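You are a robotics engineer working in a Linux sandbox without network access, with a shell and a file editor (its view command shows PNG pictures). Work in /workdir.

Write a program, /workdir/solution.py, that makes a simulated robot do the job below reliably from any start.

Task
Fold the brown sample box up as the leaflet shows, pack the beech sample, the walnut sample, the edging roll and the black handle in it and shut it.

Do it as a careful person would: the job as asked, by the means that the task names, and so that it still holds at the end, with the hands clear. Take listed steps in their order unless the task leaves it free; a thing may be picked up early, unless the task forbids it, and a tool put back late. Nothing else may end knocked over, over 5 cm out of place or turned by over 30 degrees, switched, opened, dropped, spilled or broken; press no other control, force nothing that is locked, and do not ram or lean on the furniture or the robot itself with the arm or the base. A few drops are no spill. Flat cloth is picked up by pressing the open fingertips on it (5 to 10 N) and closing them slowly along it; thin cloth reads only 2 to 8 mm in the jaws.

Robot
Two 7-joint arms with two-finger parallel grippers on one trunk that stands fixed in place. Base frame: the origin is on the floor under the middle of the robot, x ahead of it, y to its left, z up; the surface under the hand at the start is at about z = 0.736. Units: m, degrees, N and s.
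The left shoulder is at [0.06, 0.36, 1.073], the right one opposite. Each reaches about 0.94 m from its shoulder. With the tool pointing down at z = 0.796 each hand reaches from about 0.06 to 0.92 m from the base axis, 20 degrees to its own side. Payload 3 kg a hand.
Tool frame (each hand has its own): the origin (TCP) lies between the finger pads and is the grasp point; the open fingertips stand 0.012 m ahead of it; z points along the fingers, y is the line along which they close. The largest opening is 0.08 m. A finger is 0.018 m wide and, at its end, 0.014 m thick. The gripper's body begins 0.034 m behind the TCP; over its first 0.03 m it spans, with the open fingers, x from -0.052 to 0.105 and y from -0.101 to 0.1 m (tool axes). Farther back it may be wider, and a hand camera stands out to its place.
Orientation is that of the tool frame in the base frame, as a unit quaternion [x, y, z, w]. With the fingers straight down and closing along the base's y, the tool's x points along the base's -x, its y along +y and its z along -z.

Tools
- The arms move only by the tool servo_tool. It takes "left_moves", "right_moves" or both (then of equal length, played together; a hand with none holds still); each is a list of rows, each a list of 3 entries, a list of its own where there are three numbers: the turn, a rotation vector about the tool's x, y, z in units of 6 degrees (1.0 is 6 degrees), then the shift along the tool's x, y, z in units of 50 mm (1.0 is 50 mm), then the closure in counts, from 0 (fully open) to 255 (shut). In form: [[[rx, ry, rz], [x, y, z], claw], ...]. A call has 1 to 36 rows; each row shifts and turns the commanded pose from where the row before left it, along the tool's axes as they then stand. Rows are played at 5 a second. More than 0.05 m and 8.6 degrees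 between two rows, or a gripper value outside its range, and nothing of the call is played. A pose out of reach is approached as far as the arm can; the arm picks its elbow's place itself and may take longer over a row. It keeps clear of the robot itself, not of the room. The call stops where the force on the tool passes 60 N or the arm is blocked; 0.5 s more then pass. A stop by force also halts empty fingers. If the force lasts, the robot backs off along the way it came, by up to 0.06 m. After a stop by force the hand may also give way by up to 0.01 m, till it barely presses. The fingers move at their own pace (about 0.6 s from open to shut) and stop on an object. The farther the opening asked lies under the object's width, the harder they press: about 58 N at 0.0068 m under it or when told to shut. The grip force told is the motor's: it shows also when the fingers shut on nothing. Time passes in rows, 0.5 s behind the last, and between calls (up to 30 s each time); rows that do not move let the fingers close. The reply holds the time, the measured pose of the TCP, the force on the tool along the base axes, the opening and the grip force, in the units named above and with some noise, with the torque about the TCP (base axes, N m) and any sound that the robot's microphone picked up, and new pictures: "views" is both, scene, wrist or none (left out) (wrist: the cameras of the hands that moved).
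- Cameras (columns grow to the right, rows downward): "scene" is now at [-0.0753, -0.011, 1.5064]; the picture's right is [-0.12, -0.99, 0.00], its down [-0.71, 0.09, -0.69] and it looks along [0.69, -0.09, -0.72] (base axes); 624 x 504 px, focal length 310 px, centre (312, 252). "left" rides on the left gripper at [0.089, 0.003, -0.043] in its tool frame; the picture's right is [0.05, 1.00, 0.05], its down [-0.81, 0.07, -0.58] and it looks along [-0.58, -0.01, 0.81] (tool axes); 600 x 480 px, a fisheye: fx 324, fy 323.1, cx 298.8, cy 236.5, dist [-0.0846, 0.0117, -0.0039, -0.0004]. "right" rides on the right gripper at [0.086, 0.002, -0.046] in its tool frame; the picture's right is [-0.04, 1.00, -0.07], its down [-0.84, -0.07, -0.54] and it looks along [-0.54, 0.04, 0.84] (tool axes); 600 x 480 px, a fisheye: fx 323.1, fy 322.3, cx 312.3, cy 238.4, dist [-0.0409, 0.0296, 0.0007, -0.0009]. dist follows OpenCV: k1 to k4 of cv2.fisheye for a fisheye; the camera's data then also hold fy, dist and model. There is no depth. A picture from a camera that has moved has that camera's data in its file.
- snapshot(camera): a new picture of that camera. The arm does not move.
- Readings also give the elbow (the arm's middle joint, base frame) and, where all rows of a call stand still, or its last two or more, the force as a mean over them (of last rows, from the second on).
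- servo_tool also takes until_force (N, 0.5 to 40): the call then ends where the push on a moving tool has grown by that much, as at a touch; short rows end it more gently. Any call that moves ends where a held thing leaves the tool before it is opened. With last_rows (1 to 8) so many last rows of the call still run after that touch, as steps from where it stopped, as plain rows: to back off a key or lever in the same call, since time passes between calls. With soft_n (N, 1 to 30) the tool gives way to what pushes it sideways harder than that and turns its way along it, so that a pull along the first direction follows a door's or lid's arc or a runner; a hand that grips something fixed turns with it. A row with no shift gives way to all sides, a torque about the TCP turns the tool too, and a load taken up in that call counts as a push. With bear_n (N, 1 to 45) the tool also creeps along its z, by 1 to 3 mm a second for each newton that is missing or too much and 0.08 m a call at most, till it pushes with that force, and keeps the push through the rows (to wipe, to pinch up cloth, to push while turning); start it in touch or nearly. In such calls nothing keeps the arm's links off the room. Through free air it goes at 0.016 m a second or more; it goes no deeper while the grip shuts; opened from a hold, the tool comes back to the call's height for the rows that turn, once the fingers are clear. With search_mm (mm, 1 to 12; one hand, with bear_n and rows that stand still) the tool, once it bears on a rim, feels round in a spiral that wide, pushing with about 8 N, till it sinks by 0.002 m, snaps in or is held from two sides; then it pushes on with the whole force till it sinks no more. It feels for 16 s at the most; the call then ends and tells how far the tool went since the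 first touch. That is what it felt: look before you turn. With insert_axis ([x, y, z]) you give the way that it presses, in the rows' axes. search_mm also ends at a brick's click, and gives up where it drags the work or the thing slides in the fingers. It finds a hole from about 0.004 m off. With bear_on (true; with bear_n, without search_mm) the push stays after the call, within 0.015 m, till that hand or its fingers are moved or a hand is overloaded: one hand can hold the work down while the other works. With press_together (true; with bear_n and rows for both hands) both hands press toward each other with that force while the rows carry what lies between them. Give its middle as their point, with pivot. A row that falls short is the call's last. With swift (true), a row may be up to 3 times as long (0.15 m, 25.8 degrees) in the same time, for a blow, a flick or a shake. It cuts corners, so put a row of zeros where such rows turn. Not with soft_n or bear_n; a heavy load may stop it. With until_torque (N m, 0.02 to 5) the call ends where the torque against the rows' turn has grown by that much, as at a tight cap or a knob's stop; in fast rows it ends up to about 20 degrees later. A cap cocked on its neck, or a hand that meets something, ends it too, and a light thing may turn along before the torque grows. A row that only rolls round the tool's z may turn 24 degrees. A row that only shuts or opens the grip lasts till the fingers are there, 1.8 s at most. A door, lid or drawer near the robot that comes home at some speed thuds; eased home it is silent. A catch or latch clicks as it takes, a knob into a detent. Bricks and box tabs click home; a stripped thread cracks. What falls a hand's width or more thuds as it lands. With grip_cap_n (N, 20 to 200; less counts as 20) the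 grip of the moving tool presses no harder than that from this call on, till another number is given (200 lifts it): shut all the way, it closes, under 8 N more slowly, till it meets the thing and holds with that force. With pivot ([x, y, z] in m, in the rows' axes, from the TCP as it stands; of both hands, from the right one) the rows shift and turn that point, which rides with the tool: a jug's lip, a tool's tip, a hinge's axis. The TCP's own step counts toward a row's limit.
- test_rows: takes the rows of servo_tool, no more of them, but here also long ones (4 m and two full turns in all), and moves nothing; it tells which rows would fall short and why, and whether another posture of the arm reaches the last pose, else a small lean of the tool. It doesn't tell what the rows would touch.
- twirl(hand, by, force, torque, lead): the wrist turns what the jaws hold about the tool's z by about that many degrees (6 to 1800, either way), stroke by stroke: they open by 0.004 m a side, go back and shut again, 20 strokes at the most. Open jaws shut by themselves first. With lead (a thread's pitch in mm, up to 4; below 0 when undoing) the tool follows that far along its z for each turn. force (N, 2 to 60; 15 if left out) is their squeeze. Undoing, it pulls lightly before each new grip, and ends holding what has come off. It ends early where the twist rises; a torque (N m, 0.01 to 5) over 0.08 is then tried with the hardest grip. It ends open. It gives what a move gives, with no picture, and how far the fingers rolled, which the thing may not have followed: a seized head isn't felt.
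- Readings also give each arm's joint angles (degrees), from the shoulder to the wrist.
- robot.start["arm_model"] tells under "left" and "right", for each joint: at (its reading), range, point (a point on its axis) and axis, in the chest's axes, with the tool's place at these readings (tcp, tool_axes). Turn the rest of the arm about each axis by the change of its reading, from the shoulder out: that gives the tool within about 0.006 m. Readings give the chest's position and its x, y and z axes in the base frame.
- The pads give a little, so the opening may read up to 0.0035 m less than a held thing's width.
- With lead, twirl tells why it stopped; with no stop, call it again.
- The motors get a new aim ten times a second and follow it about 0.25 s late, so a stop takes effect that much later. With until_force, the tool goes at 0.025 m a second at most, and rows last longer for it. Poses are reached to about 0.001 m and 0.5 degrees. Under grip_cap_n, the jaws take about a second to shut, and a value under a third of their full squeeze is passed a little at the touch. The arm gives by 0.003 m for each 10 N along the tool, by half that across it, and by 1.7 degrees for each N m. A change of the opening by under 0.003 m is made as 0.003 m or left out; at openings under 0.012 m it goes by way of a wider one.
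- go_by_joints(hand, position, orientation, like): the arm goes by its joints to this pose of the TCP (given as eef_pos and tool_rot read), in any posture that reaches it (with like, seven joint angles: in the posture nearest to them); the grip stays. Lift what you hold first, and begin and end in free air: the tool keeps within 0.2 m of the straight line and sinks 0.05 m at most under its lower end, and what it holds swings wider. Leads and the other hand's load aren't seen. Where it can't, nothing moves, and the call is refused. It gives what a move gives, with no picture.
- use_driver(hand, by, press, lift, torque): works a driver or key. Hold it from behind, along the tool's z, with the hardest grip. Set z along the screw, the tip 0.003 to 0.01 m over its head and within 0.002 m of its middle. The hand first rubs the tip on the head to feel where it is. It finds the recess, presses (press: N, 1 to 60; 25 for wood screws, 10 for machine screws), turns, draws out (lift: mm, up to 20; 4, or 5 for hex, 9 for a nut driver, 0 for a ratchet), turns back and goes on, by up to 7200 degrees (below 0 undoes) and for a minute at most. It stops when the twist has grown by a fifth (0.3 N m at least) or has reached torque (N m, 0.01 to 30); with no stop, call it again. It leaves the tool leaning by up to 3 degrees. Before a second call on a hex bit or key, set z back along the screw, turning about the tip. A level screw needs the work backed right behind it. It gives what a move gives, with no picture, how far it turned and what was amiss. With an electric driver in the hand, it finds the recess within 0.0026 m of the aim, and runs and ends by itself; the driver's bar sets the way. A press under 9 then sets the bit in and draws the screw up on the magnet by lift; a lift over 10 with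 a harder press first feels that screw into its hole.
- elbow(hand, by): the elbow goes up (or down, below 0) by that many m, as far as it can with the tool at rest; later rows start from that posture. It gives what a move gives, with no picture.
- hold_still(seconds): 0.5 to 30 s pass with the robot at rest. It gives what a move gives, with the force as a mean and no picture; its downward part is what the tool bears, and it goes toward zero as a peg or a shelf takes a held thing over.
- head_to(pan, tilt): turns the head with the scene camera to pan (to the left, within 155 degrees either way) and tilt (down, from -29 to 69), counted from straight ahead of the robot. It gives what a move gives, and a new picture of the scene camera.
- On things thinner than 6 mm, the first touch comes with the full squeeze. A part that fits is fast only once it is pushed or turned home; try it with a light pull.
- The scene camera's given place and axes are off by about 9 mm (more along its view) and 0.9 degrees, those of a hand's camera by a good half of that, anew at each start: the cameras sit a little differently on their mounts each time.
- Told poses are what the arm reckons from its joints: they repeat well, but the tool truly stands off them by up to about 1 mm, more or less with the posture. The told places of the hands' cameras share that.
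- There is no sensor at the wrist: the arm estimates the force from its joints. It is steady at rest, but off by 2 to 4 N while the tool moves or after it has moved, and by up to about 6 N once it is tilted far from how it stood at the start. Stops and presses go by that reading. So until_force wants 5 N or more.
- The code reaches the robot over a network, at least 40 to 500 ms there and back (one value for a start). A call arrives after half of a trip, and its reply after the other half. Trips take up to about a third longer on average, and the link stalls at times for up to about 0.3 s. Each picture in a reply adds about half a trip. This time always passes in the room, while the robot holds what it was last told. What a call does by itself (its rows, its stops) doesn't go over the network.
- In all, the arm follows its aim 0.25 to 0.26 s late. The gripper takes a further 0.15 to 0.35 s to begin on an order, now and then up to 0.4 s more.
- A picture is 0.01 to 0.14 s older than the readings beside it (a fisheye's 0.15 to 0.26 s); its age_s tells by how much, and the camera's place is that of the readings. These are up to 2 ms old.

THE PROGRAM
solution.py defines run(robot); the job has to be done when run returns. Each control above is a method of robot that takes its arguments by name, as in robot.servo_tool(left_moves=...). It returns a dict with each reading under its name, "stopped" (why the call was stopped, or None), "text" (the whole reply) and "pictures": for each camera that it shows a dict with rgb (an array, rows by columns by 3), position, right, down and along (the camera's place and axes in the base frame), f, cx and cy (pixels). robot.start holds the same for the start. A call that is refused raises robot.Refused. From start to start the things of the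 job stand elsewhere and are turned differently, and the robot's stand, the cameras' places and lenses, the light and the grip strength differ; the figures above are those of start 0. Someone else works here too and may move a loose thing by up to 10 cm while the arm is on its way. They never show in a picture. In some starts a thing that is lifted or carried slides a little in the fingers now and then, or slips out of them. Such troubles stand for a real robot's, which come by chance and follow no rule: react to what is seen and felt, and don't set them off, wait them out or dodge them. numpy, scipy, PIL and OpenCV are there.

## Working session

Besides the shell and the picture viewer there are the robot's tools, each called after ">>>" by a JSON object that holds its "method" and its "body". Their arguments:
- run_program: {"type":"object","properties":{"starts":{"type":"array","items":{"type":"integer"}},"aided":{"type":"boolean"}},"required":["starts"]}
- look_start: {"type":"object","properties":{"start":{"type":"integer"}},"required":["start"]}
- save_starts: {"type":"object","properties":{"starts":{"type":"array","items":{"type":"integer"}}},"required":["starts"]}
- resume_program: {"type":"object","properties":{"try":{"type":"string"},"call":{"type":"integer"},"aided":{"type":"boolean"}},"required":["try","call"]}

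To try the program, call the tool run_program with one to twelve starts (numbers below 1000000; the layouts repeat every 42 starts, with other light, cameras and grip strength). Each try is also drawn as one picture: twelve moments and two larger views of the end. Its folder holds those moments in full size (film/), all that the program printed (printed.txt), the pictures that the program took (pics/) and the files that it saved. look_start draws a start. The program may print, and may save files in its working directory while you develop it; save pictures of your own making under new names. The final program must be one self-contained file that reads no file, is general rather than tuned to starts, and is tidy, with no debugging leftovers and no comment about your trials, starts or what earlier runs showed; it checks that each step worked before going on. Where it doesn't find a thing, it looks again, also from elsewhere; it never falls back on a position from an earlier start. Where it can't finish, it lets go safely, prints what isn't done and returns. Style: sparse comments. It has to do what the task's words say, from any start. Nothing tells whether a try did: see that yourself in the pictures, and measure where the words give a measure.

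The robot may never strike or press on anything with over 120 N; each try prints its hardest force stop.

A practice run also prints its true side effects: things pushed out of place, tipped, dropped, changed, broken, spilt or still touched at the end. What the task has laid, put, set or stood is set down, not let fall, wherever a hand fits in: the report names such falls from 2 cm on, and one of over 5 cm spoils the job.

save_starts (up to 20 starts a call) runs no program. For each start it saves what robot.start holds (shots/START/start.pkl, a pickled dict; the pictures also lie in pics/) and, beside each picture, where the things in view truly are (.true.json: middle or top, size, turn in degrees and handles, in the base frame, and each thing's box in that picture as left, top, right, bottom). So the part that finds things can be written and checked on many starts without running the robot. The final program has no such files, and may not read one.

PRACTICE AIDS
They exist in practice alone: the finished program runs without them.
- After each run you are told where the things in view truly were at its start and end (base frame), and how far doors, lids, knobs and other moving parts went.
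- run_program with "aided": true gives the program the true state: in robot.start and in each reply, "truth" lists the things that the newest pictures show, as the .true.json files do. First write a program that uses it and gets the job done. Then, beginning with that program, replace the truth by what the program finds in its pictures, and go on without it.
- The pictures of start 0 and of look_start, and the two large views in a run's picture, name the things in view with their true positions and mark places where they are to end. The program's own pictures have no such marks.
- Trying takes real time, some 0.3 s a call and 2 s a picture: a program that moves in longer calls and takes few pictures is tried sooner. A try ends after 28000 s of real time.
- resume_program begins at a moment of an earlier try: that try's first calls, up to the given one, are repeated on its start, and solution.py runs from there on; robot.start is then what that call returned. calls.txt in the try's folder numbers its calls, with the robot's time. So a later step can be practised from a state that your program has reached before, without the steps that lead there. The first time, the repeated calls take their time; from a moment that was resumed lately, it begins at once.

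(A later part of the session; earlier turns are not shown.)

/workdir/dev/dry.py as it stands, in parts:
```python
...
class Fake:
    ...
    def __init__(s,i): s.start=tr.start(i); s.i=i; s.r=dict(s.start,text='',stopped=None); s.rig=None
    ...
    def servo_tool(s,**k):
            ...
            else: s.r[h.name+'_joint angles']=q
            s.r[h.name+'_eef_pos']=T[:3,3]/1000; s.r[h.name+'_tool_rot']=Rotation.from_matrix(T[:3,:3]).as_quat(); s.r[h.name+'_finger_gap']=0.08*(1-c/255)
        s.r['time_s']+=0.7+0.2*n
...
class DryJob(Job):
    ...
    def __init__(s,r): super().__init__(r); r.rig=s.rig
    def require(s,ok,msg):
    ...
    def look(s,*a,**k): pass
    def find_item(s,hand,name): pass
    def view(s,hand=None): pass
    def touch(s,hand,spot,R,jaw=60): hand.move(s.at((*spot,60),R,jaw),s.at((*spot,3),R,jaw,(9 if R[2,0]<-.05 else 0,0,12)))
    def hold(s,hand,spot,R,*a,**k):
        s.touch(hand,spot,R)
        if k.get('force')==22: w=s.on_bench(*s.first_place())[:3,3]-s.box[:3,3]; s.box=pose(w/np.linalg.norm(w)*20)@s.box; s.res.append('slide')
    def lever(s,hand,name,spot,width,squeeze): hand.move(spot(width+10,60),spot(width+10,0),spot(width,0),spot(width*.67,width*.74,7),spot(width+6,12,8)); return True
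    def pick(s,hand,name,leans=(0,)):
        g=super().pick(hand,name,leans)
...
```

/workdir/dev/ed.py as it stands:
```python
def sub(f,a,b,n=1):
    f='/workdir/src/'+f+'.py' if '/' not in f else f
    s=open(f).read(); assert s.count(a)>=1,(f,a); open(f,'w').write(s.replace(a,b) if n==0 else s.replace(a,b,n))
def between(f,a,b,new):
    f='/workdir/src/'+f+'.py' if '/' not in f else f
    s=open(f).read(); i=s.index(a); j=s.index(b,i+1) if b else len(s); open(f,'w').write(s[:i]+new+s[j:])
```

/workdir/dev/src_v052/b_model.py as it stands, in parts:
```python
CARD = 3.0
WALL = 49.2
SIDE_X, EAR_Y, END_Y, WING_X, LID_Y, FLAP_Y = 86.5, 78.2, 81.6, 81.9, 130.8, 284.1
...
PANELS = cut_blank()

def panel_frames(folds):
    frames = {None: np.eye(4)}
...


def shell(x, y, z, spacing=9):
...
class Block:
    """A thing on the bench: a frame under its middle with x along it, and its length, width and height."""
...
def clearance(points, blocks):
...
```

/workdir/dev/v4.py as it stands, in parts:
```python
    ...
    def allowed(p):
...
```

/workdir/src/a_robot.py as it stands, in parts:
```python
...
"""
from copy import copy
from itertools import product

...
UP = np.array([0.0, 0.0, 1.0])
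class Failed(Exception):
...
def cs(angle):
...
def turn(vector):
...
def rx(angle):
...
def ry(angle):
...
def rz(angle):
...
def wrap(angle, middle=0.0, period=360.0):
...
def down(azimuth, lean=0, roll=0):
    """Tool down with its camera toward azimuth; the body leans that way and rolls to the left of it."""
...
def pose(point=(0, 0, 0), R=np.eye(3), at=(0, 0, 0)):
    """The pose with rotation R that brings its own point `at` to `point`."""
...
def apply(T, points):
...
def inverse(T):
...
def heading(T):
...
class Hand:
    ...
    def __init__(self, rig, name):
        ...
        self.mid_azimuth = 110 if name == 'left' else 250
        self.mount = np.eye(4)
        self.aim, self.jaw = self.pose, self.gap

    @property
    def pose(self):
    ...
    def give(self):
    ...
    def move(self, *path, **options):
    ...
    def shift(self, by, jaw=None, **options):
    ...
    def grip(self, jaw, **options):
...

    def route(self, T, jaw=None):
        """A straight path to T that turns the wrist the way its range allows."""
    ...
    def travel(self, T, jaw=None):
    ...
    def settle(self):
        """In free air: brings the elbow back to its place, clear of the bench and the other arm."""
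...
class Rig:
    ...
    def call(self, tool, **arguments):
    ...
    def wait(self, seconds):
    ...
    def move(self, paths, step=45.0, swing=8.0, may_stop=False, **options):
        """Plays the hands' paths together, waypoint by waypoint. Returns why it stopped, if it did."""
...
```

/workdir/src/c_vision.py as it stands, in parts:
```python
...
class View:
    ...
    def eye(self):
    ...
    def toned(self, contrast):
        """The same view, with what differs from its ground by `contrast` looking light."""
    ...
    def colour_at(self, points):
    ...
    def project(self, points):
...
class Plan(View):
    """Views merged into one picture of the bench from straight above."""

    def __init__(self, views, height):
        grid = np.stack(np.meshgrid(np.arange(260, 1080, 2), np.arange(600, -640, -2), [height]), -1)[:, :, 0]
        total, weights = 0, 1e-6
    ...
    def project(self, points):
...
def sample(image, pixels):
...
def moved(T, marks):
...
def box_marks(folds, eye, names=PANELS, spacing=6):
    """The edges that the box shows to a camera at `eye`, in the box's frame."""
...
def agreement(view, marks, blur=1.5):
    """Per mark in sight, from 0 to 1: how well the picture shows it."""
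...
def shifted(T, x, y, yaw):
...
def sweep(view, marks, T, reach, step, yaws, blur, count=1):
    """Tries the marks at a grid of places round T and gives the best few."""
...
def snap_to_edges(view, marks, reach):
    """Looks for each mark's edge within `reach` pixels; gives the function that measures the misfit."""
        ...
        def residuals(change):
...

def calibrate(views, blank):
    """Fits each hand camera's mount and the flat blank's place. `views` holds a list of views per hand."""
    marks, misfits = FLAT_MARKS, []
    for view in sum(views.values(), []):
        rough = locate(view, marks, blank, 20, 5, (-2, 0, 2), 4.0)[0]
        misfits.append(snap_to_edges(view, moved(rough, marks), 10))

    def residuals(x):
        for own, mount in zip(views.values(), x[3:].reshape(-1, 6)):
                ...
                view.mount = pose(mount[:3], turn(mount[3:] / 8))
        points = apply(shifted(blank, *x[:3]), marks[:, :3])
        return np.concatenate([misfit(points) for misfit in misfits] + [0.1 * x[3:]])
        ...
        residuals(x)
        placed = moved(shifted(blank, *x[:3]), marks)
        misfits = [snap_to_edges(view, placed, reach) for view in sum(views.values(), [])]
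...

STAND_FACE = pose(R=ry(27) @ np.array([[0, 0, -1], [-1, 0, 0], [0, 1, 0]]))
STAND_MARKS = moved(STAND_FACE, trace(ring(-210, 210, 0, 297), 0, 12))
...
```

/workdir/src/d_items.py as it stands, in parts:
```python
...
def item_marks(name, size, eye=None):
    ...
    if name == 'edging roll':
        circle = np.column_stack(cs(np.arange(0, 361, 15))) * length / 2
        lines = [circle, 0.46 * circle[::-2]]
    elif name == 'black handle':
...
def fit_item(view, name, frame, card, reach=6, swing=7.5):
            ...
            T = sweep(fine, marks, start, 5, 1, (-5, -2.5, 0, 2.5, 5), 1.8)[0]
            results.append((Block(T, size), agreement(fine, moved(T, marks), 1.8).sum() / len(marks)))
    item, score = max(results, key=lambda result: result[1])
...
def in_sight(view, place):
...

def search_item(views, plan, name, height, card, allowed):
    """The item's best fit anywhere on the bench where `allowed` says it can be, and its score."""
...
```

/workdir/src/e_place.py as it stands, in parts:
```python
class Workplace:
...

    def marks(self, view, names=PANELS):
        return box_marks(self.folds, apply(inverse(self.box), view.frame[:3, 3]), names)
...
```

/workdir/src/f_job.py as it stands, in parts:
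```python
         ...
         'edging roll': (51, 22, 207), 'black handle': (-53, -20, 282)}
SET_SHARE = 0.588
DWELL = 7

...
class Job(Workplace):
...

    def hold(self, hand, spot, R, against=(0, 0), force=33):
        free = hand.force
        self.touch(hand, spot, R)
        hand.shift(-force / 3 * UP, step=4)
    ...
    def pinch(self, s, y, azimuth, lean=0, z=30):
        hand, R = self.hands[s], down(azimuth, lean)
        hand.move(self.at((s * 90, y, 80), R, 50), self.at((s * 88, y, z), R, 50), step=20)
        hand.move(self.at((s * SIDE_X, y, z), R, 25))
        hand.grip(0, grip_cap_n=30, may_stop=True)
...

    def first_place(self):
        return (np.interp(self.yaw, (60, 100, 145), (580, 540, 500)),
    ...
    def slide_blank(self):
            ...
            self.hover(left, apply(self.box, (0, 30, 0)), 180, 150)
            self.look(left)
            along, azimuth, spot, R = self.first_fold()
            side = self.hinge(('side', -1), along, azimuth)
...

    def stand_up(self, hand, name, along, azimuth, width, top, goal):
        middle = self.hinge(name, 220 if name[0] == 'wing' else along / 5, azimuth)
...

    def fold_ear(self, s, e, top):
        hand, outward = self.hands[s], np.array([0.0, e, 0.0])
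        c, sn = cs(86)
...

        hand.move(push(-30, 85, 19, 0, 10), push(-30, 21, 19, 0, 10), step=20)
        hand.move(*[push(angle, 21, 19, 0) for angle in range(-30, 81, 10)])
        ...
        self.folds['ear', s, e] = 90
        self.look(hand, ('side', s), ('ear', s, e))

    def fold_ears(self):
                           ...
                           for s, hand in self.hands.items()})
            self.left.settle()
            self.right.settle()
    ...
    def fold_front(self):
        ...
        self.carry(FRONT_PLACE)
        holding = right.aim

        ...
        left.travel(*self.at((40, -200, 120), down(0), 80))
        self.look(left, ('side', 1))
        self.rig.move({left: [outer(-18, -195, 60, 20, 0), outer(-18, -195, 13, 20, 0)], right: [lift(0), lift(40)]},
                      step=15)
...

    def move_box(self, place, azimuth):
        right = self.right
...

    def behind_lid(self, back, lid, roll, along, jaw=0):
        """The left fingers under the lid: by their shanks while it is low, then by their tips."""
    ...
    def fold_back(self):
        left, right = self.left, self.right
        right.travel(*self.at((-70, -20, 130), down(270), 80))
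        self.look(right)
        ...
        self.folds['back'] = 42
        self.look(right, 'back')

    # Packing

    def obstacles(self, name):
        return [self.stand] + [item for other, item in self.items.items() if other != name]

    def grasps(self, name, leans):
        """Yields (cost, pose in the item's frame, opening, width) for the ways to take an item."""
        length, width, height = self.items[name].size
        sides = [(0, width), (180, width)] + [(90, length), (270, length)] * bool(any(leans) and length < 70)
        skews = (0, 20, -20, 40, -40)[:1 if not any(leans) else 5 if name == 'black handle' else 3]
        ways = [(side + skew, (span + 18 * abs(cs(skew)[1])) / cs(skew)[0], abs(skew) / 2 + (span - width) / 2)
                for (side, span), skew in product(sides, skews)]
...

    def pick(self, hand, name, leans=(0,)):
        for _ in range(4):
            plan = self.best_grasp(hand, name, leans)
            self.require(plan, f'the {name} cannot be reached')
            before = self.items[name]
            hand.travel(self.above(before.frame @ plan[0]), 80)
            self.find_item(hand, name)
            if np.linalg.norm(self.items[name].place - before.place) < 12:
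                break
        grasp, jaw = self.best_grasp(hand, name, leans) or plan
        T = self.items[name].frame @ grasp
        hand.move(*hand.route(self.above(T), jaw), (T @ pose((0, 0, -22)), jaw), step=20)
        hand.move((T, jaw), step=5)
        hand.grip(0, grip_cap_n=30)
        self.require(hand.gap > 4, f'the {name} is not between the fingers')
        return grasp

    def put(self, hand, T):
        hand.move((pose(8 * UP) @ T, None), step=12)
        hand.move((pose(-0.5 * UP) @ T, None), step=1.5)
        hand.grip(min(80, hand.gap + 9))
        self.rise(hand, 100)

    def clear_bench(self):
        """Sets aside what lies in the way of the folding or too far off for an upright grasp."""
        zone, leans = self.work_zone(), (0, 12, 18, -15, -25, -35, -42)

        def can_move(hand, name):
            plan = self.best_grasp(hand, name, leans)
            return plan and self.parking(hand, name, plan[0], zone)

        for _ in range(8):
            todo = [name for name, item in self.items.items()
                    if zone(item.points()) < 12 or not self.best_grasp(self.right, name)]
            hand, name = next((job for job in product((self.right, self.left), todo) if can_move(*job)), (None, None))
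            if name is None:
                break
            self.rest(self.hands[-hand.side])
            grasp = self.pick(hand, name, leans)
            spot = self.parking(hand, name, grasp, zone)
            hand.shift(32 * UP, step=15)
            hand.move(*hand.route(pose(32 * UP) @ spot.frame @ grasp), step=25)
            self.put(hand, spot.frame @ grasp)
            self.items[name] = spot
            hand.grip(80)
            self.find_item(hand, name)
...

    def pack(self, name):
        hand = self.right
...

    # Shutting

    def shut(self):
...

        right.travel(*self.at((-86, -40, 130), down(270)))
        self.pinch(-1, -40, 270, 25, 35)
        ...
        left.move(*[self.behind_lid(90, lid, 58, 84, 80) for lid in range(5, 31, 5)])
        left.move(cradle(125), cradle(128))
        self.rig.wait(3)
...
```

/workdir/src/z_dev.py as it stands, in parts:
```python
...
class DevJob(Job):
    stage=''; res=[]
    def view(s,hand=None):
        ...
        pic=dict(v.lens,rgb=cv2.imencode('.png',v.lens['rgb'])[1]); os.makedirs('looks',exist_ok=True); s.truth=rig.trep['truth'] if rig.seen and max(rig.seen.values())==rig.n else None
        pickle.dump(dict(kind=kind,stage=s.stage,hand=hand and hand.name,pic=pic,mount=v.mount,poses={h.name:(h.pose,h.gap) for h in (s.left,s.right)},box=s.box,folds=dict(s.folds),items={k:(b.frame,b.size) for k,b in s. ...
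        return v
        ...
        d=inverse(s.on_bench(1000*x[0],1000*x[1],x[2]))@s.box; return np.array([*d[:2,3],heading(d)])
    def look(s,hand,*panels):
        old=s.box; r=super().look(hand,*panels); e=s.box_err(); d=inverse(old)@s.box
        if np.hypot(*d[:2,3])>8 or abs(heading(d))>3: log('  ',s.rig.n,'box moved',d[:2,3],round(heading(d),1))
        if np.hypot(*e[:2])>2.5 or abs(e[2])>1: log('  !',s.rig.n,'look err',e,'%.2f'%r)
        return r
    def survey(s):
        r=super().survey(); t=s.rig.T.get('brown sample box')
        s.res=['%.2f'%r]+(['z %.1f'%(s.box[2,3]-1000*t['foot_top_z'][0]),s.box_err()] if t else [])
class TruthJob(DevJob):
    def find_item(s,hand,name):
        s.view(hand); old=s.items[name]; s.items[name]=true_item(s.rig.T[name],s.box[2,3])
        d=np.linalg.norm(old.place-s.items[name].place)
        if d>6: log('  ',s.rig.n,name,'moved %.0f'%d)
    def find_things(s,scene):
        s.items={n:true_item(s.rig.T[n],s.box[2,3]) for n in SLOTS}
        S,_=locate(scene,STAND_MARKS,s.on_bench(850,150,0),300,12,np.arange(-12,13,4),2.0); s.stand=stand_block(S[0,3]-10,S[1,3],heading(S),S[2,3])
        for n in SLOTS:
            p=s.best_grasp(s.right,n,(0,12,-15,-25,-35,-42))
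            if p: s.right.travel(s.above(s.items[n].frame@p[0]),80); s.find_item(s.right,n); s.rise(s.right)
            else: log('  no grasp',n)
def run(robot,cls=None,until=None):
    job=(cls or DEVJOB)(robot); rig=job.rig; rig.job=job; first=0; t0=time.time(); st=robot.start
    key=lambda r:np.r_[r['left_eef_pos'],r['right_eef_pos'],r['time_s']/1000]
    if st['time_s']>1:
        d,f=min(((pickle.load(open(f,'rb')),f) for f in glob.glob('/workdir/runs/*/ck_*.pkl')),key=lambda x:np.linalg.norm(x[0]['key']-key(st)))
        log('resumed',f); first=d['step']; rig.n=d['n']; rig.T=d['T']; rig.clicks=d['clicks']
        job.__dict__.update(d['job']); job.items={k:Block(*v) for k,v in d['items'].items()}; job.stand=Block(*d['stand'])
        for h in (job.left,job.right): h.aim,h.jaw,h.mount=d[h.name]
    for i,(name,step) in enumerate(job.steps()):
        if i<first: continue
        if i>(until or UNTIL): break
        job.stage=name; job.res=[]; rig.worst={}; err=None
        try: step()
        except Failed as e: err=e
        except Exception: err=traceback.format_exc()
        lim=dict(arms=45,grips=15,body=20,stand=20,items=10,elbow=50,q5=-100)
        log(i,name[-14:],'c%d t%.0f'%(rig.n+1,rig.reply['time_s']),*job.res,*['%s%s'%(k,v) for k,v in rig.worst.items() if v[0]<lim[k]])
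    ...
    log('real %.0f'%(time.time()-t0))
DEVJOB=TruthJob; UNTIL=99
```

View /workdir/dev/a.png

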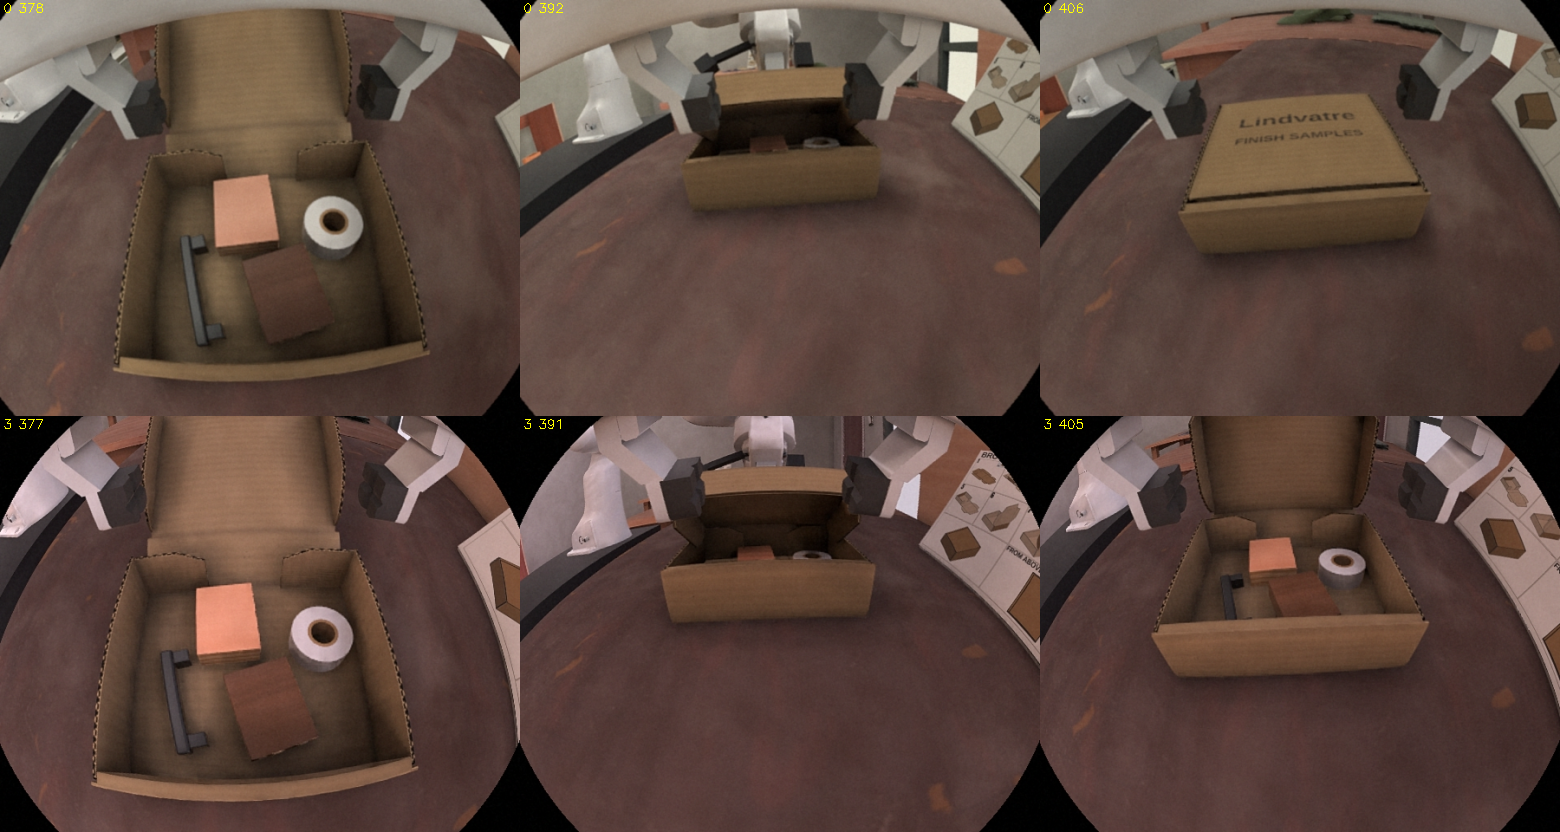

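```bash
cd /workdir && python3 - <<'E'
import sys; sys.path.insert(0,'dev')
from ed import *
A,V,I,P,J,Z='a_robot','c_vision','d_items','e_place','f_job','z_dev'
sub(A,"        self.mount = np.eye(4)\n","        self.mount = np.eye(4)\n        self.card_colour = None\n        self.picked_at = None\n")
sub(A,"    def route(self",'''    def lower(self, T, jaw=None):
        """Goes to T gently. False if something is in the way."""
        stopped = self.move((T, jaw), step=4, until_force=10, may_stop=True)
        return not stopped and self.give[2] < 3

    def route(self''')
between(V,"def calibrate(","    def residuals(x):",'''def calibrate(views, blank):
    """Fits each hand camera's mount and the flat blank's place. `views` holds a list of views per hand."""
    useful = [view for view in sum(views.values(), []) if len(agreement(view, moved(blank, FLAT_MARKS))) > 70]
    roughs = [locate(view, FLAT_MARKS, blank, 25, 5, (-2, 0, 2), 4.0)[0] for view in useful]
    misfits = [snap_to_edges(view, moved(rough, FLAT_MARKS), 10) for view, rough in zip(useful, roughs)]

''')
sub(V,"points = apply(shifted(blank, *x[:3]), marks[:, :3])","points = apply(shifted(blank, *x[:3]), FLAT_MARKS[:, :3])")
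between(V,"        placed = moved(shifted(blank","STAND_FACE",'''        placed = moved(shifted(blank, *x[:3]), FLAT_MARKS)
        misfits = [snap_to_edges(view, placed, reach) for view in useful]
    return shifted(blank, *x[:3]), np.percentile([agreement(view, placed).mean() for view in useful], 15)


''')
between(I,"def search_item",None,'''def search_item(views, plan, name, card, allowed):
    """The item's best fit anywhere on the bench where `allowed` says it can be, and its score."""
    usual, colour = ITEMS[name]
    middle = pose((670, -100, plan.level))
    bench = plan.colour_at(apply(middle, shell((-270, 130), (-150, 0), (0, 1))))
    yaws = np.arange(0, {'edging roll': 1, 'black handle': 360}.get(name, 180), 12)
    ground, results = cv2.blur(plan.colour, (5, 5)), [(None, 0.0)]
    for T in sweep(plan.toned(card + colour - bench), item_marks(name, usual)[::2], middle, 430, 5, yaws, 1.5, 60):
        place = T[:3, 3]
        nearest = sorted((view for view in views if in_sight(view, place)),
                         key=lambda view: np.linalg.norm(view.eye - place))[:2]
        round_it = sample(ground, plan.project(circle(place, 55)))
        plain = np.linalg.norm((round_it[:, None] - (bench, card))[..., 1:], axis=2).min(1) < 0.06
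        if nearest and len(results) < 10 and plain.mean() > 0.35 and allowed(place):
            fits = [fit_item(view, name, T, card) for view in nearest]
            apart = np.linalg.norm(fits[0][0].place - fits[-1][0].place)
            results.append((fits[0][0], np.mean([score for _, score in fits]) - 0.01 * max(0, apart - 5)))
    return max(results, key=lambda result: result[1])
''')
sub(I,'''        circle = np.column_stack(cs(np.arange(0, 361, 15))) * length / 2
        lines = [circle, 0.46 * circle[::-2]]''','''        rim = circle(np.zeros(3), length / 2, 24)[:, :2]
        lines = [rim, 0.46 * rim[::-2]]''')
sub(I,'''            results.append((Block(T, size), agreement(fine, moved(T, marks), 1.8).sum() / len(marks)))''','''            seen = agreement(fine, moved(T, marks), 1.8)
            results.append((Block(T, size), seen.sum() / max(len(seen), 0.75 * len(marks))))''')
sub(V,'''    def __init__(self, views, height):
        grid = np.stack(np.meshgrid(np.arange(260, 1080, 2), np.arange(600, -640, -2), [height]), -1)[:, :, 0]''','''    def __init__(self, views, level):
        self.level = level
        grid = np.stack(np.meshgrid(np.arange(260, 1080, 2), np.arange(600, -640, -2), [level + 16]), -1)[:, :, 0]''')
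between(P,"    def touch(","    def view(",'''    def touch(self, hand, spot, R, jaw=60, level=CARD):
        """Sets the fingertips on the card at a known level, which also tells the bench's height."""
        tip = (9 if R[2, 0] < -0.05 else 0, 0, 12)
        hand.move(self.at((*spot, level + 55), R, jaw, tip), self.at((*spot, level + 9), R, jaw, tip))
        hand.move(self.at((*spot, level - 3), R, jaw, tip), step=1.5)
        for _ in range(3):
            if hand.give[2] > 1.8:
                break
            hand.shift(-3 * UP, step=1.5)
        self.require(hand.give[2] > 1.8, 'the fingers did not meet the card')
        if level == CARD:
            self.box = pose(UP * (self.height(hand, tip) - CARD)) @ self.box

''')
between(P,"    def marks(",None,'''    def marks(self, view, names=PANELS, folds=None):
        return box_marks(folds or self.folds, apply(inverse(self.box), view.eye), names)

    def look(self, hand, *changed):
        """Finds the box by the panels that have not changed, then the fold angles of those that have."""
        view = self.view(hand)
        moving = {name: carried_by(name) for name in changed}
        marks = self.marks(view, [name for name in PANELS if name not in sum(moving.values(), [])])
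        box, score = locate(view, marks, self.box, 18, 6, (-3, 0, 3), 4.0)
        if score < 0.55:
            far, far_score = locate(view, marks, self.box, 120, 10, np.arange(-30, 31, 5), 5.0)
            if far_score > score + 0.15:
                box, score = far, far_score
        self.require(score > 0.35, 'the box is not where it should be')
        self.box = box

        def support(name, angle):
            marks = self.marks(view, [name] if name[0] == 'side' else moving[name], {**self.folds, name: angle})
            seen = agreement(view, moved(box, marks))
            return seen.sum() / (len(seen) + 4)

        for name in changed:
            angles = range(-40 if name[0] == 'ear' else 0, 125, 2)
            self.folds[name] = max(angles, key=lambda angle: support(name, angle))
        return score

    def find_box(self):
        """Finds the box roughly with the head's camera."""
        for pan, tilt in ((3, 48), (20, 52), (-14, 44)):
            self.rig.call('head_to', pan=pan, tilt=tilt)
            view = self.view()
            marks = box_marks(self.folds, 1000 * UP)
            box, score = locate(view, marks[marks[:, 6] == 0], self.on_bench(600, 120, 0), 300, 15,
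                                np.arange(0, 360, 6), 3.0)
            if score > 0.4:
                self.box = box
                return view
        raise Failed('the box was not found')

    def find_stand(self, scene, views):
        rough, _ = locate(scene, STAND_MARKS, self.on_bench(850, 150, 0), 300, 12, np.arange(-16, 17, 4), 2.0)
        view = max(views, key=lambda view: len(agreement(view, moved(rough, STAND_MARKS))))
        foot, score = locate(view, STAND_MARKS, rough, 48, 6, (-3, 0, 3), 3.0)
        self.require(score > 0.5, "the leaflet's stand was not found")
        self.stand = Block(foot @ pose(R=ry(27), at=(-100, 0, 0)), (200, 420, 297))

    def search(self, hand, views, names):
        """Looks for items in the views and returns the names of those that it did not find."""
        plan, missing = Plan(views, self.box[2, 3]), list(names)
        for name in names:
            taken = [self.stand] + [item for other, item in self.items.items() if other not in missing]
            item, score = search_item(views, plan, name, hand.card_colour,
                                      lambda place: clearance([place + 8 * UP], taken) > 4)
            if score > 0.52:
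                self.items[name] = item
                missing.remove(name)
        return missing

    def find_items(self, names, views=()):
        right, views = self.right, list(views)
        self.rest(self.left)
        self.rise(right)
        over_box = [(apply(self.box, (0, y, 0)), azimuth) for y, azimuth in ((10, 280), (-120, 200), (-60, 330))]
        further = [((660, -380), 215), ((640, -200), 270), ((420, -180), 300)]
        for spots in ([] if views else SURVEY_SPOTS, over_box, further):
            views += [self.hover(right, spot, azimuth, 200) for spot, azimuth in spots]
            names = self.search(right, views, names)
            if not names:
                return
        raise Failed(f'the {names[0]} was not found')

    def sees_item(self, hand, name):
        view = self.view(hand)
        item, score = fit_item(view, name, self.items[name].frame, hand.card_colour, 15, 30)
        if score > 0.5:
            self.items[name] = item
        return score > 0.5

    def find_item(self, hand, name):
        if not self.sees_item(hand, name):
            self.find_items([name])

    def survey(self):
        left, right = self.left, self.right
        self.rest(left, right)
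        scene = self.find_box()
        views = {left: [self.hover(left, apply(self.box, (0, y, 0)), azimuth)
                        for y, azimuth in ((160, 185), (-40, 185), (20, 35))]}
        self.box = max((locate(view, FLAT_MARKS, self.box @ flip, 45, 7.5, (-4, 0, 4), 4.0)
                        for view, flip in product(views[left], (pose(), pose((0, 140, 0), rz(180))))),
                       key=lambda found: found[1])[0]
        R = down(120 - self.yaw)
        left.travel(*self.at((0, 30, 45), R, 60))
        self.require(not left.lower(*self.at((0, 30, -35), R)), 'the fingers did not meet the card')
        self.box = pose(UP * (self.height(left) - CARD)) @ self.box
        self.touch(left, (0, 30), R)
        self.rest(left)
        spots = [(apply(self.box, (0, 120, 0)), 325), (apply(self.box, (0, -40, 0)), 215)] + SURVEY_SPOTS
        views[right] = [self.hover(right, spot, azimuth, 200) for spot, azimuth in spots]
        self.box, score = calibrate(views, self.box)
        self.require(score > 0.6, 'the cameras do not agree on the blank')
        for hand, own in views.items():
            hand.mount = own[0].mount
            hand.card_colour = Plan(own, self.box[2, 3]).colour_at(apply(self.box, shell((-70, 70), (-70, 70), (0, 1))))
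        self.find_stand(scene, views[left] + views[right])
        self.find_items(ITEMS, views[right])
        return score
''')
sub('b_model',"def panel_frames(",'''def carried_by(name):
    return [name] + [child for other, panel in PANELS.items() if panel[0] == name for child in carried_by(other)]


def panel_frames(''')
sub(J,"SET_SHARE = 0.588\n","")
sub(J,"against=(0, 0), force=33):","against=(0, 0), force=33, level=CARD):")
sub(J,"self.touch(hand, spot, R)","self.touch(hand, spot, R, level=level)")
sub(J,"        hand.move(self.at((s * 90, y, 80), R, 50), self.at((s * 88, y, z), R, 50), step=20)\n","""        hand.move(self.at((s * 90, y, 80), R, 50), self.at((s * 90, y, 62), R, 50), step=20)
        self.require(hand.lower(*self.at((s * 88, y, z), R)), 'the fingers did not pass the side wall')
""")
sub(J,"    def first_place(self):",'''    def place_box(self, place):
        right, goal = self.right, self.on_bench(*place)
        for _ in range(4):
            if np.linalg.norm(self.box[:3, 3] - goal[:3, 3]) < 20 and abs(self.yaw - place[2]) < 5:
                return
            azimuth, y = (90, 30) if min(self.yaw, place[2]) > 75 else (270, -30)
            self.rest(self.left)
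            right.travel(*self.at((-70, y, 130), down(azimuth), 80))
            self.look(right)
            self.pinch(-1, y, azimuth, 10)
            if self.folds['side', 1] < 45:
                self.carry(self.first_place())
            self.carry(place)
            self.let_go(right)
            right.travel(*self.at((-50, y, 130), down(azimuth), 80))
            self.look(right)
        raise Failed('the box could not be moved into place')

    def first_place(self):''')
between(J,"    def stand_up(","    def fold_ear(",'''    def stand_up(self, hand, name, along, azimuth, width, top, least):
        middle = self.hinge(name, 220 if name[0] == 'wing' else along / 5, azimuth)
        spot = self.hinge(name, along, azimuth)
        hand.travel(*spot(width + 10, 110))
        self.look(hand, name)
        if self.folds[name] < 20:
            any(self.lever(hand, name, middle, width, squeeze) for squeeze in (3, 4, 5))
        self.fold_over(hand, spot, width, top)
        self.folds.update({name: 0.57 * top}, **{})
        self.look(hand, name)
        self.require(self.folds[name] > least, 'the panel does not stand up')

    def fold_side(self, s):
        left, right = self.left, self.right
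        if s < 0:
            self.slide_blank()
            along, azimuth, spot, R = self.first_fold()
        else:
            self.place_box(SIDES_PLACE)
            along, azimuth, spot, R = -52, 90, (-40, 35), down(150)
        holder = self.hands[-s]
        holder.travel(*self.at((*spot, 130), R, 80))
        self.look(holder)
        self.hold(holder, spot, R, (s, 0))
        self.stand_up(self.hands[s], ('side', s), along, azimuth, WALL, 161, 78)
        self.folds['ear', s, 1] = self.folds['ear', s, -1] = -26
        self.shift(self.hands[s], (s * 60, 0, 0))
        self.rise(holder, 100)

''')
sub(J,"        self.folds.update({name: 0.57 * top}, **{})\n","        self.folds[name] = 0.57 * top\n")
sub(J,"    def fold_side(self, s):\n        left, right = self.left, self.right\n","    def fold_side(self, s):\n")
sub(J,"    def fold_ear(self, s, e, top):\n        hand, outward = self.hands[s], np.array([0.0, e, 0.0])","    def fold_ear(self, s, e):\n        hand, outward, top = self.hands[s], np.array([0.0, e, 0.0]), 153 + 3 * e")
sub(J,"        hand.move(push(-30, 85,",'''        self.place_box(SIDES_PLACE)
        self.part_hands()
        self.rig.move({other: other.route(*self.at((side * 160, side * s * e * 90, 120), down(90), 50))
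                       for side, other in self.hands.items()})
        self.left.settle()
        self.right.settle()
        self.look(self.hands[s * e])
        self.pinch(-s, -e * 45, 90)
        hand.move(push(-30, 85,''')
between(J,"        self.look(hand, ('side', s), ('ear', s, e))","        holding = right.aim",'''        self.let_go(self.hands[-s])
        self.part_hands()
        self.shift(self.hands[-s], (-s * 130, 0, 0))
        hand.move(self.at((s * 50, 10 + 35 * e, 130), down(90), 80))
        self.look(hand, ('side', s), ('ear', s, e))
        self.require(self.folds['ear', s, e] > 70, 'the ear does not stay in')

    def part_hands(self):
        paths = {}
        for s, hand in self.hands.items():
            way = max(0, 170 - s * apply(inverse(self.box), hand.aim[:3, 3])[0])
            paths[hand] = [(pose(s * way * self.box[:3, 0]) @ hand.aim, None)]
        self.rig.move(paths)

    def fold_front(self):
        left, right = self.left, self.right
        self.place_box(FRONT_PLACE)
        right.travel(*self.at((-80, 45, 110), down(90, 20)))
        self.pinch(-1, 45, 90, 20)
''')
sub(J,"        self.look(left, ('side', 1))\n","        self.look(left)\n")
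between(J,"    def move_box(","    def behind_lid",'''    def fold_wing(self, s):
        holder = self.hands[-s]
        spot, R = ((68, 200), down(0, 15)) if s < 0 else ((-45, 165), down(180, 15))
        self.place_box(WINGS_PLACE)
        self.part_hands()
        holder.travel(*self.at((*spot, 130), R, 80))
        self.look(holder)
        self.hold(holder, spot, R, (s, 0))
        self.stand_up(self.hands[s], ('wing', s), 240 + 5 * s, 90, 42.1, 158, 80)
        self.shift(self.hands[s], (s * 60, 0, 0))
        self.rise(holder)

    def fold_flap(self):
        left, right = self.left, self.right
        self.place_box(LID_PLACE)
        right.travel(*self.at((0, 150, 130), down(270), 80))
        self.look(right)
        self.hold(right, (0, 145), down(270, 10), (0, 1))
        self.stand_up(left, 'flap', 0, 180, 41.9, 102, 40)
        self.shift(left, (0, 60, 20))
        self.rise(right)

''')
sub(J,"        right.travel(*self.at((-70, -20, 130), down(270), 80))","        self.place_box(LID_PLACE)\n        right.travel(*self.at((-70, -20, 130), down(270), 80))")
sub(J,"        self.look(right, 'back')\n","""        right.move(self.at((0, 10, 130), down(270), 80))
        self.look(right, 'back')
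        self.require(self.folds['back'] > 28, 'the back wall does not stay up')
""")
between(J,"    def obstacles(","    def grasps(",'''    def obstacles(self, name):
        blocks = [self.stand] + [item for other, item in self.items.items() if other != name]
        if self.folds['front'] > 45:
            walls = [(SIDE_X, 0, 4, 166), (-SIDE_X, 0, 4, 166), (0, -EAR_Y, 176, 10), (0, EAR_Y, 176, 4)]
            blocks += [Block(self.box @ pose((x, y, 0)), (length, width, 50)) for x, y, length, width in walls]
            blocks.append(Block(self.box @ pose((0, END_Y, 0), rx(self.folds['back']), (0, -165, 0)), (170, 170, 45)))
        return blocks

''')
between(J,"    def pick(","    def clear_bench(",'''    def pick(self, hand, name, leans=(0,)):
        """Takes an item, looking at it from above and once more from close by. Gives the grasp."""
        for _ in range(6):
            plan = self.best_grasp(hand, name, leans)
            self.require(plan, f'the {name} cannot be reached')
            before = self.items[name]
            self.rest(self.hands[-hand.side])
            self.rise(hand, 110)
            hand.travel(self.above(before.frame @ plan[0]), 80)
            self.find_item(hand, name)
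            plan = self.best_grasp(hand, name, leans)
            if not plan or np.linalg.norm(self.above(self.items[name].frame @ plan[0])[:3, 3] - hand.aim[:3, 3]) > 60:
                continue
            item, (grasp, jaw) = self.items[name], plan
            T = item.frame @ grasp
            hand.move(*hand.route(self.above(T)), (T @ pose((0, 0, -26)), None), step=20)
            if self.sees_item(hand, name) and np.linalg.norm(self.items[name].place - item.place) < 9:
                self.items[name] = item
                hand.grip(jaw)
                if hand.lower(T):
                    hand.grip(0, grip_cap_n=30, may_stop=True)
                    if hand.gap > 4:
                        hand.picked_at = T
                        return grasp
                    hand.grip(jaw)
            hand.move((self.above(T), None))
        raise Failed(f'the {name} could not be taken')

    def put(self, hand, T, lift):
        """Carries what the hand holds at that height over the bench and sets it down at T."""
        hand.move((pose(UP * (hand.picked_at[2, 3] + lift - hand.aim[2, 3])) @ hand.aim, None), step=15)
        hand.move(*hand.route(pose(UP * (hand.aim[2, 3] - T[2, 3])) @ T), step=25)
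        self.require(hand.gap > 4, 'the item slipped from the fingers')
        hand.move((pose(22 * UP) @ T, None), step=12)
        hand.lower(pose(-0.5 * UP) @ T)
        hand.picked_at = None
        hand.grip(min(80, hand.gap + 9), may_stop=True)
        self.rise(hand, 100)

''')
between(J,"            self.rest(self.hands[-hand.side])\n            grasp","            self.items[name] = spot\n",'''            grasp = self.pick(hand, name, leans)
            spot = self.parking(hand, name, grasp, zone)
            self.require(spot, f'there is no room for the {name}')
            self.put(hand, spot.frame @ grasp, 68 if self.folds['front'] > 45 else 32)
''')
sub(J,'''            todo = [name for name, item in self.items.items()
                    if zone(item.points()) < 12 or not self.best_grasp(self.right, name)]''','''            todo = [name for name in names if not self.best_grasp(self.right, name)
                    or self.folds['front'] < 45 and zone(self.items[name].points()) < 12]''')
sub(J,"def clear_bench(self):","def clear_bench(self, names=ITEMS):")
between(J,"    def pack(","    # Shutting",'''    def room_in_box(self, name):
        """How far an item keeps from the box's walls; below zero if it is not inside."""
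        item = self.items[name]
        points = circle(item.place, item.size[0] / 2) if name == 'edging roll' else item.points()
        return np.min((85, 73) - np.abs(apply(inverse(self.box), points)[:, :2]))

    def pack(self, name):
        hand = self.right
        self.place_box(LID_PLACE)
        if not self.best_grasp(hand, name):
            if self.room_in_box(name) > -4:
                return
            self.clear_bench([name])
        grasp = self.pick(hand, name)
        x, y, azimuth = SLOTS[name]
        spot = self.box @ pose((x, y, CARD), rz(azimuth - heading(grasp)))
        self.put(hand, spot @ grasp, 68)
        self.items[name] = Block(spot, self.items[name].size)
        hand.travel(*self.at((0, 10, 130), down(270), 80))
        self.look(hand)
        self.find_item(hand, name)
        self.require(self.room_in_box(name) > 2, f'the {name} does not lie clear inside the box')

''')
between(J,"        right.travel(*self.at((-86, -40, 130), down(270)))","        left.settle()",'''        self.place_box(LID_PLACE)
        right.travel(*self.at((0, -110, 130), down(270, 40), 60))
        self.hold(right, (0, -79), down(270, 40), force=12, level=WALL + CARD)
''')
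between(J,"        left.move(cradle(125), cradle(128))",None,'''        left.move(*map(cradle, (125, 130, 135, 139)), step=6)
        self.rig.wait(3)
        self.shift(right, (0, 0, 8))
        right.move(self.at((0, -150, 90), down(270, 35), 80))
        left.move(*map(cradle, (144, 150, 155)), step=4)
        right.move(self.at((0, -200, 110), down(270, 25)))
        self.folds.update(back=90, lid=65)
        self.look(right)
        resting, crease = left.aim, apply(self.box, lid_point(90, 0, 0))
        _, y, z = self.box[:3, :3].T @ (apply(resting, (0, -40, 12)) - crease)
        slope = np.degrees(np.arctan2(z - CARD / 2, y))

        def press(angle):
            return pose(crease, turn((angle - slope) * self.box[:3, 0]), crease) @ resting, None

        left.move(press(157), step=3)
        right.move(tuck(157, 200, off=12), step=20)
        right.move(*[tuck(157, flap) for flap in (210, 220, 230, 240, 250, 262)], step=4)
        for angle, flap, radius in ((160, 264, 31), (163, 266, 29), (166, 267, 22), (169, 267, 15)):
            self.rig.move({left: [press(angle)], right: [tuck(angle, flap, radius)]}, step=3)
            self.require(left.give[2] < 5, 'the lid jams')
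        self.shift(right, (0, -30, 15))
        left.move(press(175), press(180), step=3)
        self.rig.wait(DWELL)
        self.shift(left, (0, 10, 25))
        self.rest(left)
        self.folds.update(lid=90, flap=90)
        right.travel(*self.at((0, -110, 130), down(270, 10), 80))
        self.rig.wait(5)
        self.look(right, 'lid')
        self.require(self.folds['lid'] > 84, 'the lid does not stay shut')
        self.rest(right)

    # The whole job

    def stand_back(self):
        """Sets down what is held, lets go of the box and takes both hands away."""
        for hand in sorted((self.left, self.right), key=self.height, reverse=True):
            with suppress(Failed):
                if hand.picked_at is not None and hand.gap > 4:
                    self.put(hand, hand.picked_at, max(25, hand.aim[2, 3] - hand.picked_at[2, 3]))
            hand.picked_at = None
            with suppress(Failed):
                if hand.gap > hand.jaw + 1.5:
                    hand.grip(min(80, hand.gap + 25), may_stop=True)
                hand.move((hand.aim @ pose((0, 0, -50)), None), step=15)
                self.rest(hand)

    def find_box_again(self):
        if self.stand is None:
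            return
        try:
            self.hover(self.right, self.box[:3, 3], 250, 230)
            self.look(self.right)
        except Failed:
            self.rest(self.right)
            self.find_box()
            self.hover(self.right, self.box[:3, 3], 250, 230)
            self.look(self.right)
        self.rest(self.right)

    def steps(self):
        yield 'finding the things', self.survey
        yield 'making room', self.clear_bench
        for s in (-1, 1):
            yield 'folding the sides', partial(self.fold_side, s)
        for s, e in ((-1, -1), (1, 1), (-1, 1), (1, -1)):
            yield 'folding the ears', partial(self.fold_ear, s, e)
        yield 'folding the front wall', self.fold_front
        for s in (-1, 1):
            yield 'folding the lid wings', partial(self.fold_wing, s)
        yield 'folding the lid flap', self.fold_flap
        yield 'folding the back wall', self.fold_back
        for name in SLOTS:
            yield f'packing the {name}', partial(self.pack, name)
        yield 'shutting the box', self.shut

    def attempt(self, step):
        """Tries a step up to four times. Gives what went wrong last, or None once it has worked."""
        problem = None
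        for _ in range(4):
            try:
                if problem:
                    self.find_box_again()
                step()
                return None
            except Failed as failure:
                problem = str(failure)
                self.stand_back()
        return problem


def run(robot):
    job = Job(robot)
    steps = list(job.steps())
    for index, (name, step) in enumerate(steps):
        problem = job.attempt(step)
        if problem:
            remaining = dict.fromkeys(title for title, _ in steps[index:])
            print(f'Stopped while {name}: {problem}. Not done: {", ".join(remaining)}.')
            return
    print('The box is folded, packed and shut.')
''')
sub(A,"from copy import copy\n","from contextlib import suppress\nfrom copy import copy\nfrom functools import partial\n")
between(Z,"    def look(s,hand,*panels):","def run(",'''    def look(s,hand,*panels):
        old=s.box; s.panels=panels; r=super().look(hand,*panels); e=s.box_err(); d=inverse(old)@s.box; f=s.rig.true_folds()
        if np.hypot(*d[:2,3])>8 or abs(heading(d))>3: log('  ',s.rig.n,'box moved',d[:2,3],round(heading(d),1))
        if np.hypot(*e[:2])>2.8 or abs(e[2])>1: log('  !',s.rig.n,'look err',e,'%.2f'%r)
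        for k in panels:
            if abs(s.folds[k])>3 or abs(f.get(k,0))>3: s.res+=['%s=%.0f'%(short(k),s.folds[k])+('/%.0f'%f[k] if k in f else '')]
        if HELP and s.truth:
            s.folds.update({k:f[k] for k in panels if k in f})
            if np.hypot(*e[:2])>4: s.box=s.box@inverse(pose((*e[:2],0),rz(e[2])))
        return r
    def survey(s):
        r=super().survey(); t=s.rig.T.get('brown sample box')
        s.res=['%.2f'%r]+(['z %.1f'%(s.box[2,3]-1000*t['foot_top_z'][0]),s.box_err()] if t else [])
    def item_err(s,name,tag):
        if name not in s.rig.T: return
        t=true_item(s.rig.T[name],s.box[2,3]); e=inverse(t.frame)@s.items[name].frame; a=0 if 'roll' in name else wrap(heading(e),0,180)
        if np.hypot(*e[:2,3])>(6 if tag=='see' else 12) or abs(a)>8: log('  !',s.rig.n,tag,name,'err',e[:2,3],round(a))
    def sees_item(s,hand,name):
        s.panels=name; r=super().sees_item(hand,name)
        if not r: log('  !',s.rig.n,name,'not seen')
        s.item_err(name,'see'); return r
    def search(s,hand,views,names):
        m=super().search(hand,views,names)
        if m: log('  !',s.rig.n,'missing',m)
        for n in names:
            if n not in m: s.item_err(n,'search')
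        return m
    def stand_back(s):
        log('  FAILED',s.rig.n,sys.exc_info()[1])
        for c in ('scene','left','right'): s.rig.call('snapshot',camera=c)
        if not RETRY: raise RuntimeError('stop')
        super().stand_back()
HELP=False; RETRY=True
''')
sub(Z,"    stage=''; res=[]","    stage=''; res=[]; panels=()")
sub(Z,"pic=pic,mount","pic=pic,panels=s.panels,card=hand and hand.card_colour,mount")
sub(Z,"        try: step()\n","        try: err=job.attempt(step)\n        except RuntimeError as e: err=e\n")
sub(Z,"h.aim,h.jaw,h.mount","h.aim,h.jaw,h.mount,h.card_colour",0)
sub(Z,"DEVJOB=TruthJob","DEVJOB=DevJob")
sub(Z,"lim=dict(arms=45,grips=15,body=20,stand=20,items=10,elbow=50,q5=-100)","lim=dict(arms=30,grips=12,body=12,stand=8,items=6,elbow=50,q5=-130)")
D='/workdir/dev/dry.py'
sub(D,"    def find_item(s,hand,name): pass","    def sees_item(s,hand,name): return True\n    def stand_back(s): raise RuntimeError(str(sys.exc_info()[1]))")
sub(D,"jaw=60): hand.move(s.at((*spot,60),R,jaw),s.at((*spot,3)","jaw=60,level=3): hand.move(s.at((*spot,level+55),R,jaw),s.at((*spot,level)")
sub(D,"s.touch(hand,spot,R)\n","s.touch(hand,spot,R,level=k.get('level',3))\n")
sub(D,"0.08*(1-c/255)","max(0.08*(1-c/255),0.005)")
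E
dev/build "HELP=True;RETRY=False"; python3 dev/dry.py "[0,15]" 99
```

```text
== start 0
0 ing the things c3 t6
1 making room c19 t32 rbla:-42
2 ding the sides c32 t66
3 ding the sides c56 t114
4 lding the ears c74 t148
5 lding the ears c92 t182
6 lding the ears c110 t215
7 lding the ears c128 t249
8 the front wall c169 t312 grips(8, 155)
9  the lid wings c192 t357 arms(17, 185)
10  the lid wings c205 t389 grips(10, 198)
11 g the lid flap c228 t434
12  the back wall c245 t472
13 e beech sample c259 t493
14  walnut sample c273 t514
15 he edging roll c287 t537
16 e black handle c301 t559
17 utting the box c328 t613
real 6
== start 15
0 ing the things c3 t6
1 making room c19 t28 redg:-0
2 ding the sides c32 t65
3 ding the sides c56 t121
4 lding the ears c74 t155
5 lding the ears c92 t189
6 lding the ears c110 t222
7 lding the ears c128 t256
8 the front wall c169 t319 grips(8, 155)
9  the lid wings c192 t363 arms(18, 185)
10  the lid wings c205 t395 grips(10, 198)
11 g the lid flap c228 t441 stand(-2, 209)
12  the back wall c245 t478
13 e beech sample c259 t500
14  walnut sample c273 t521
15 he edging roll c287 t542
16 e black handle c301 t564
17 utting the box c328 t618
real 5
```

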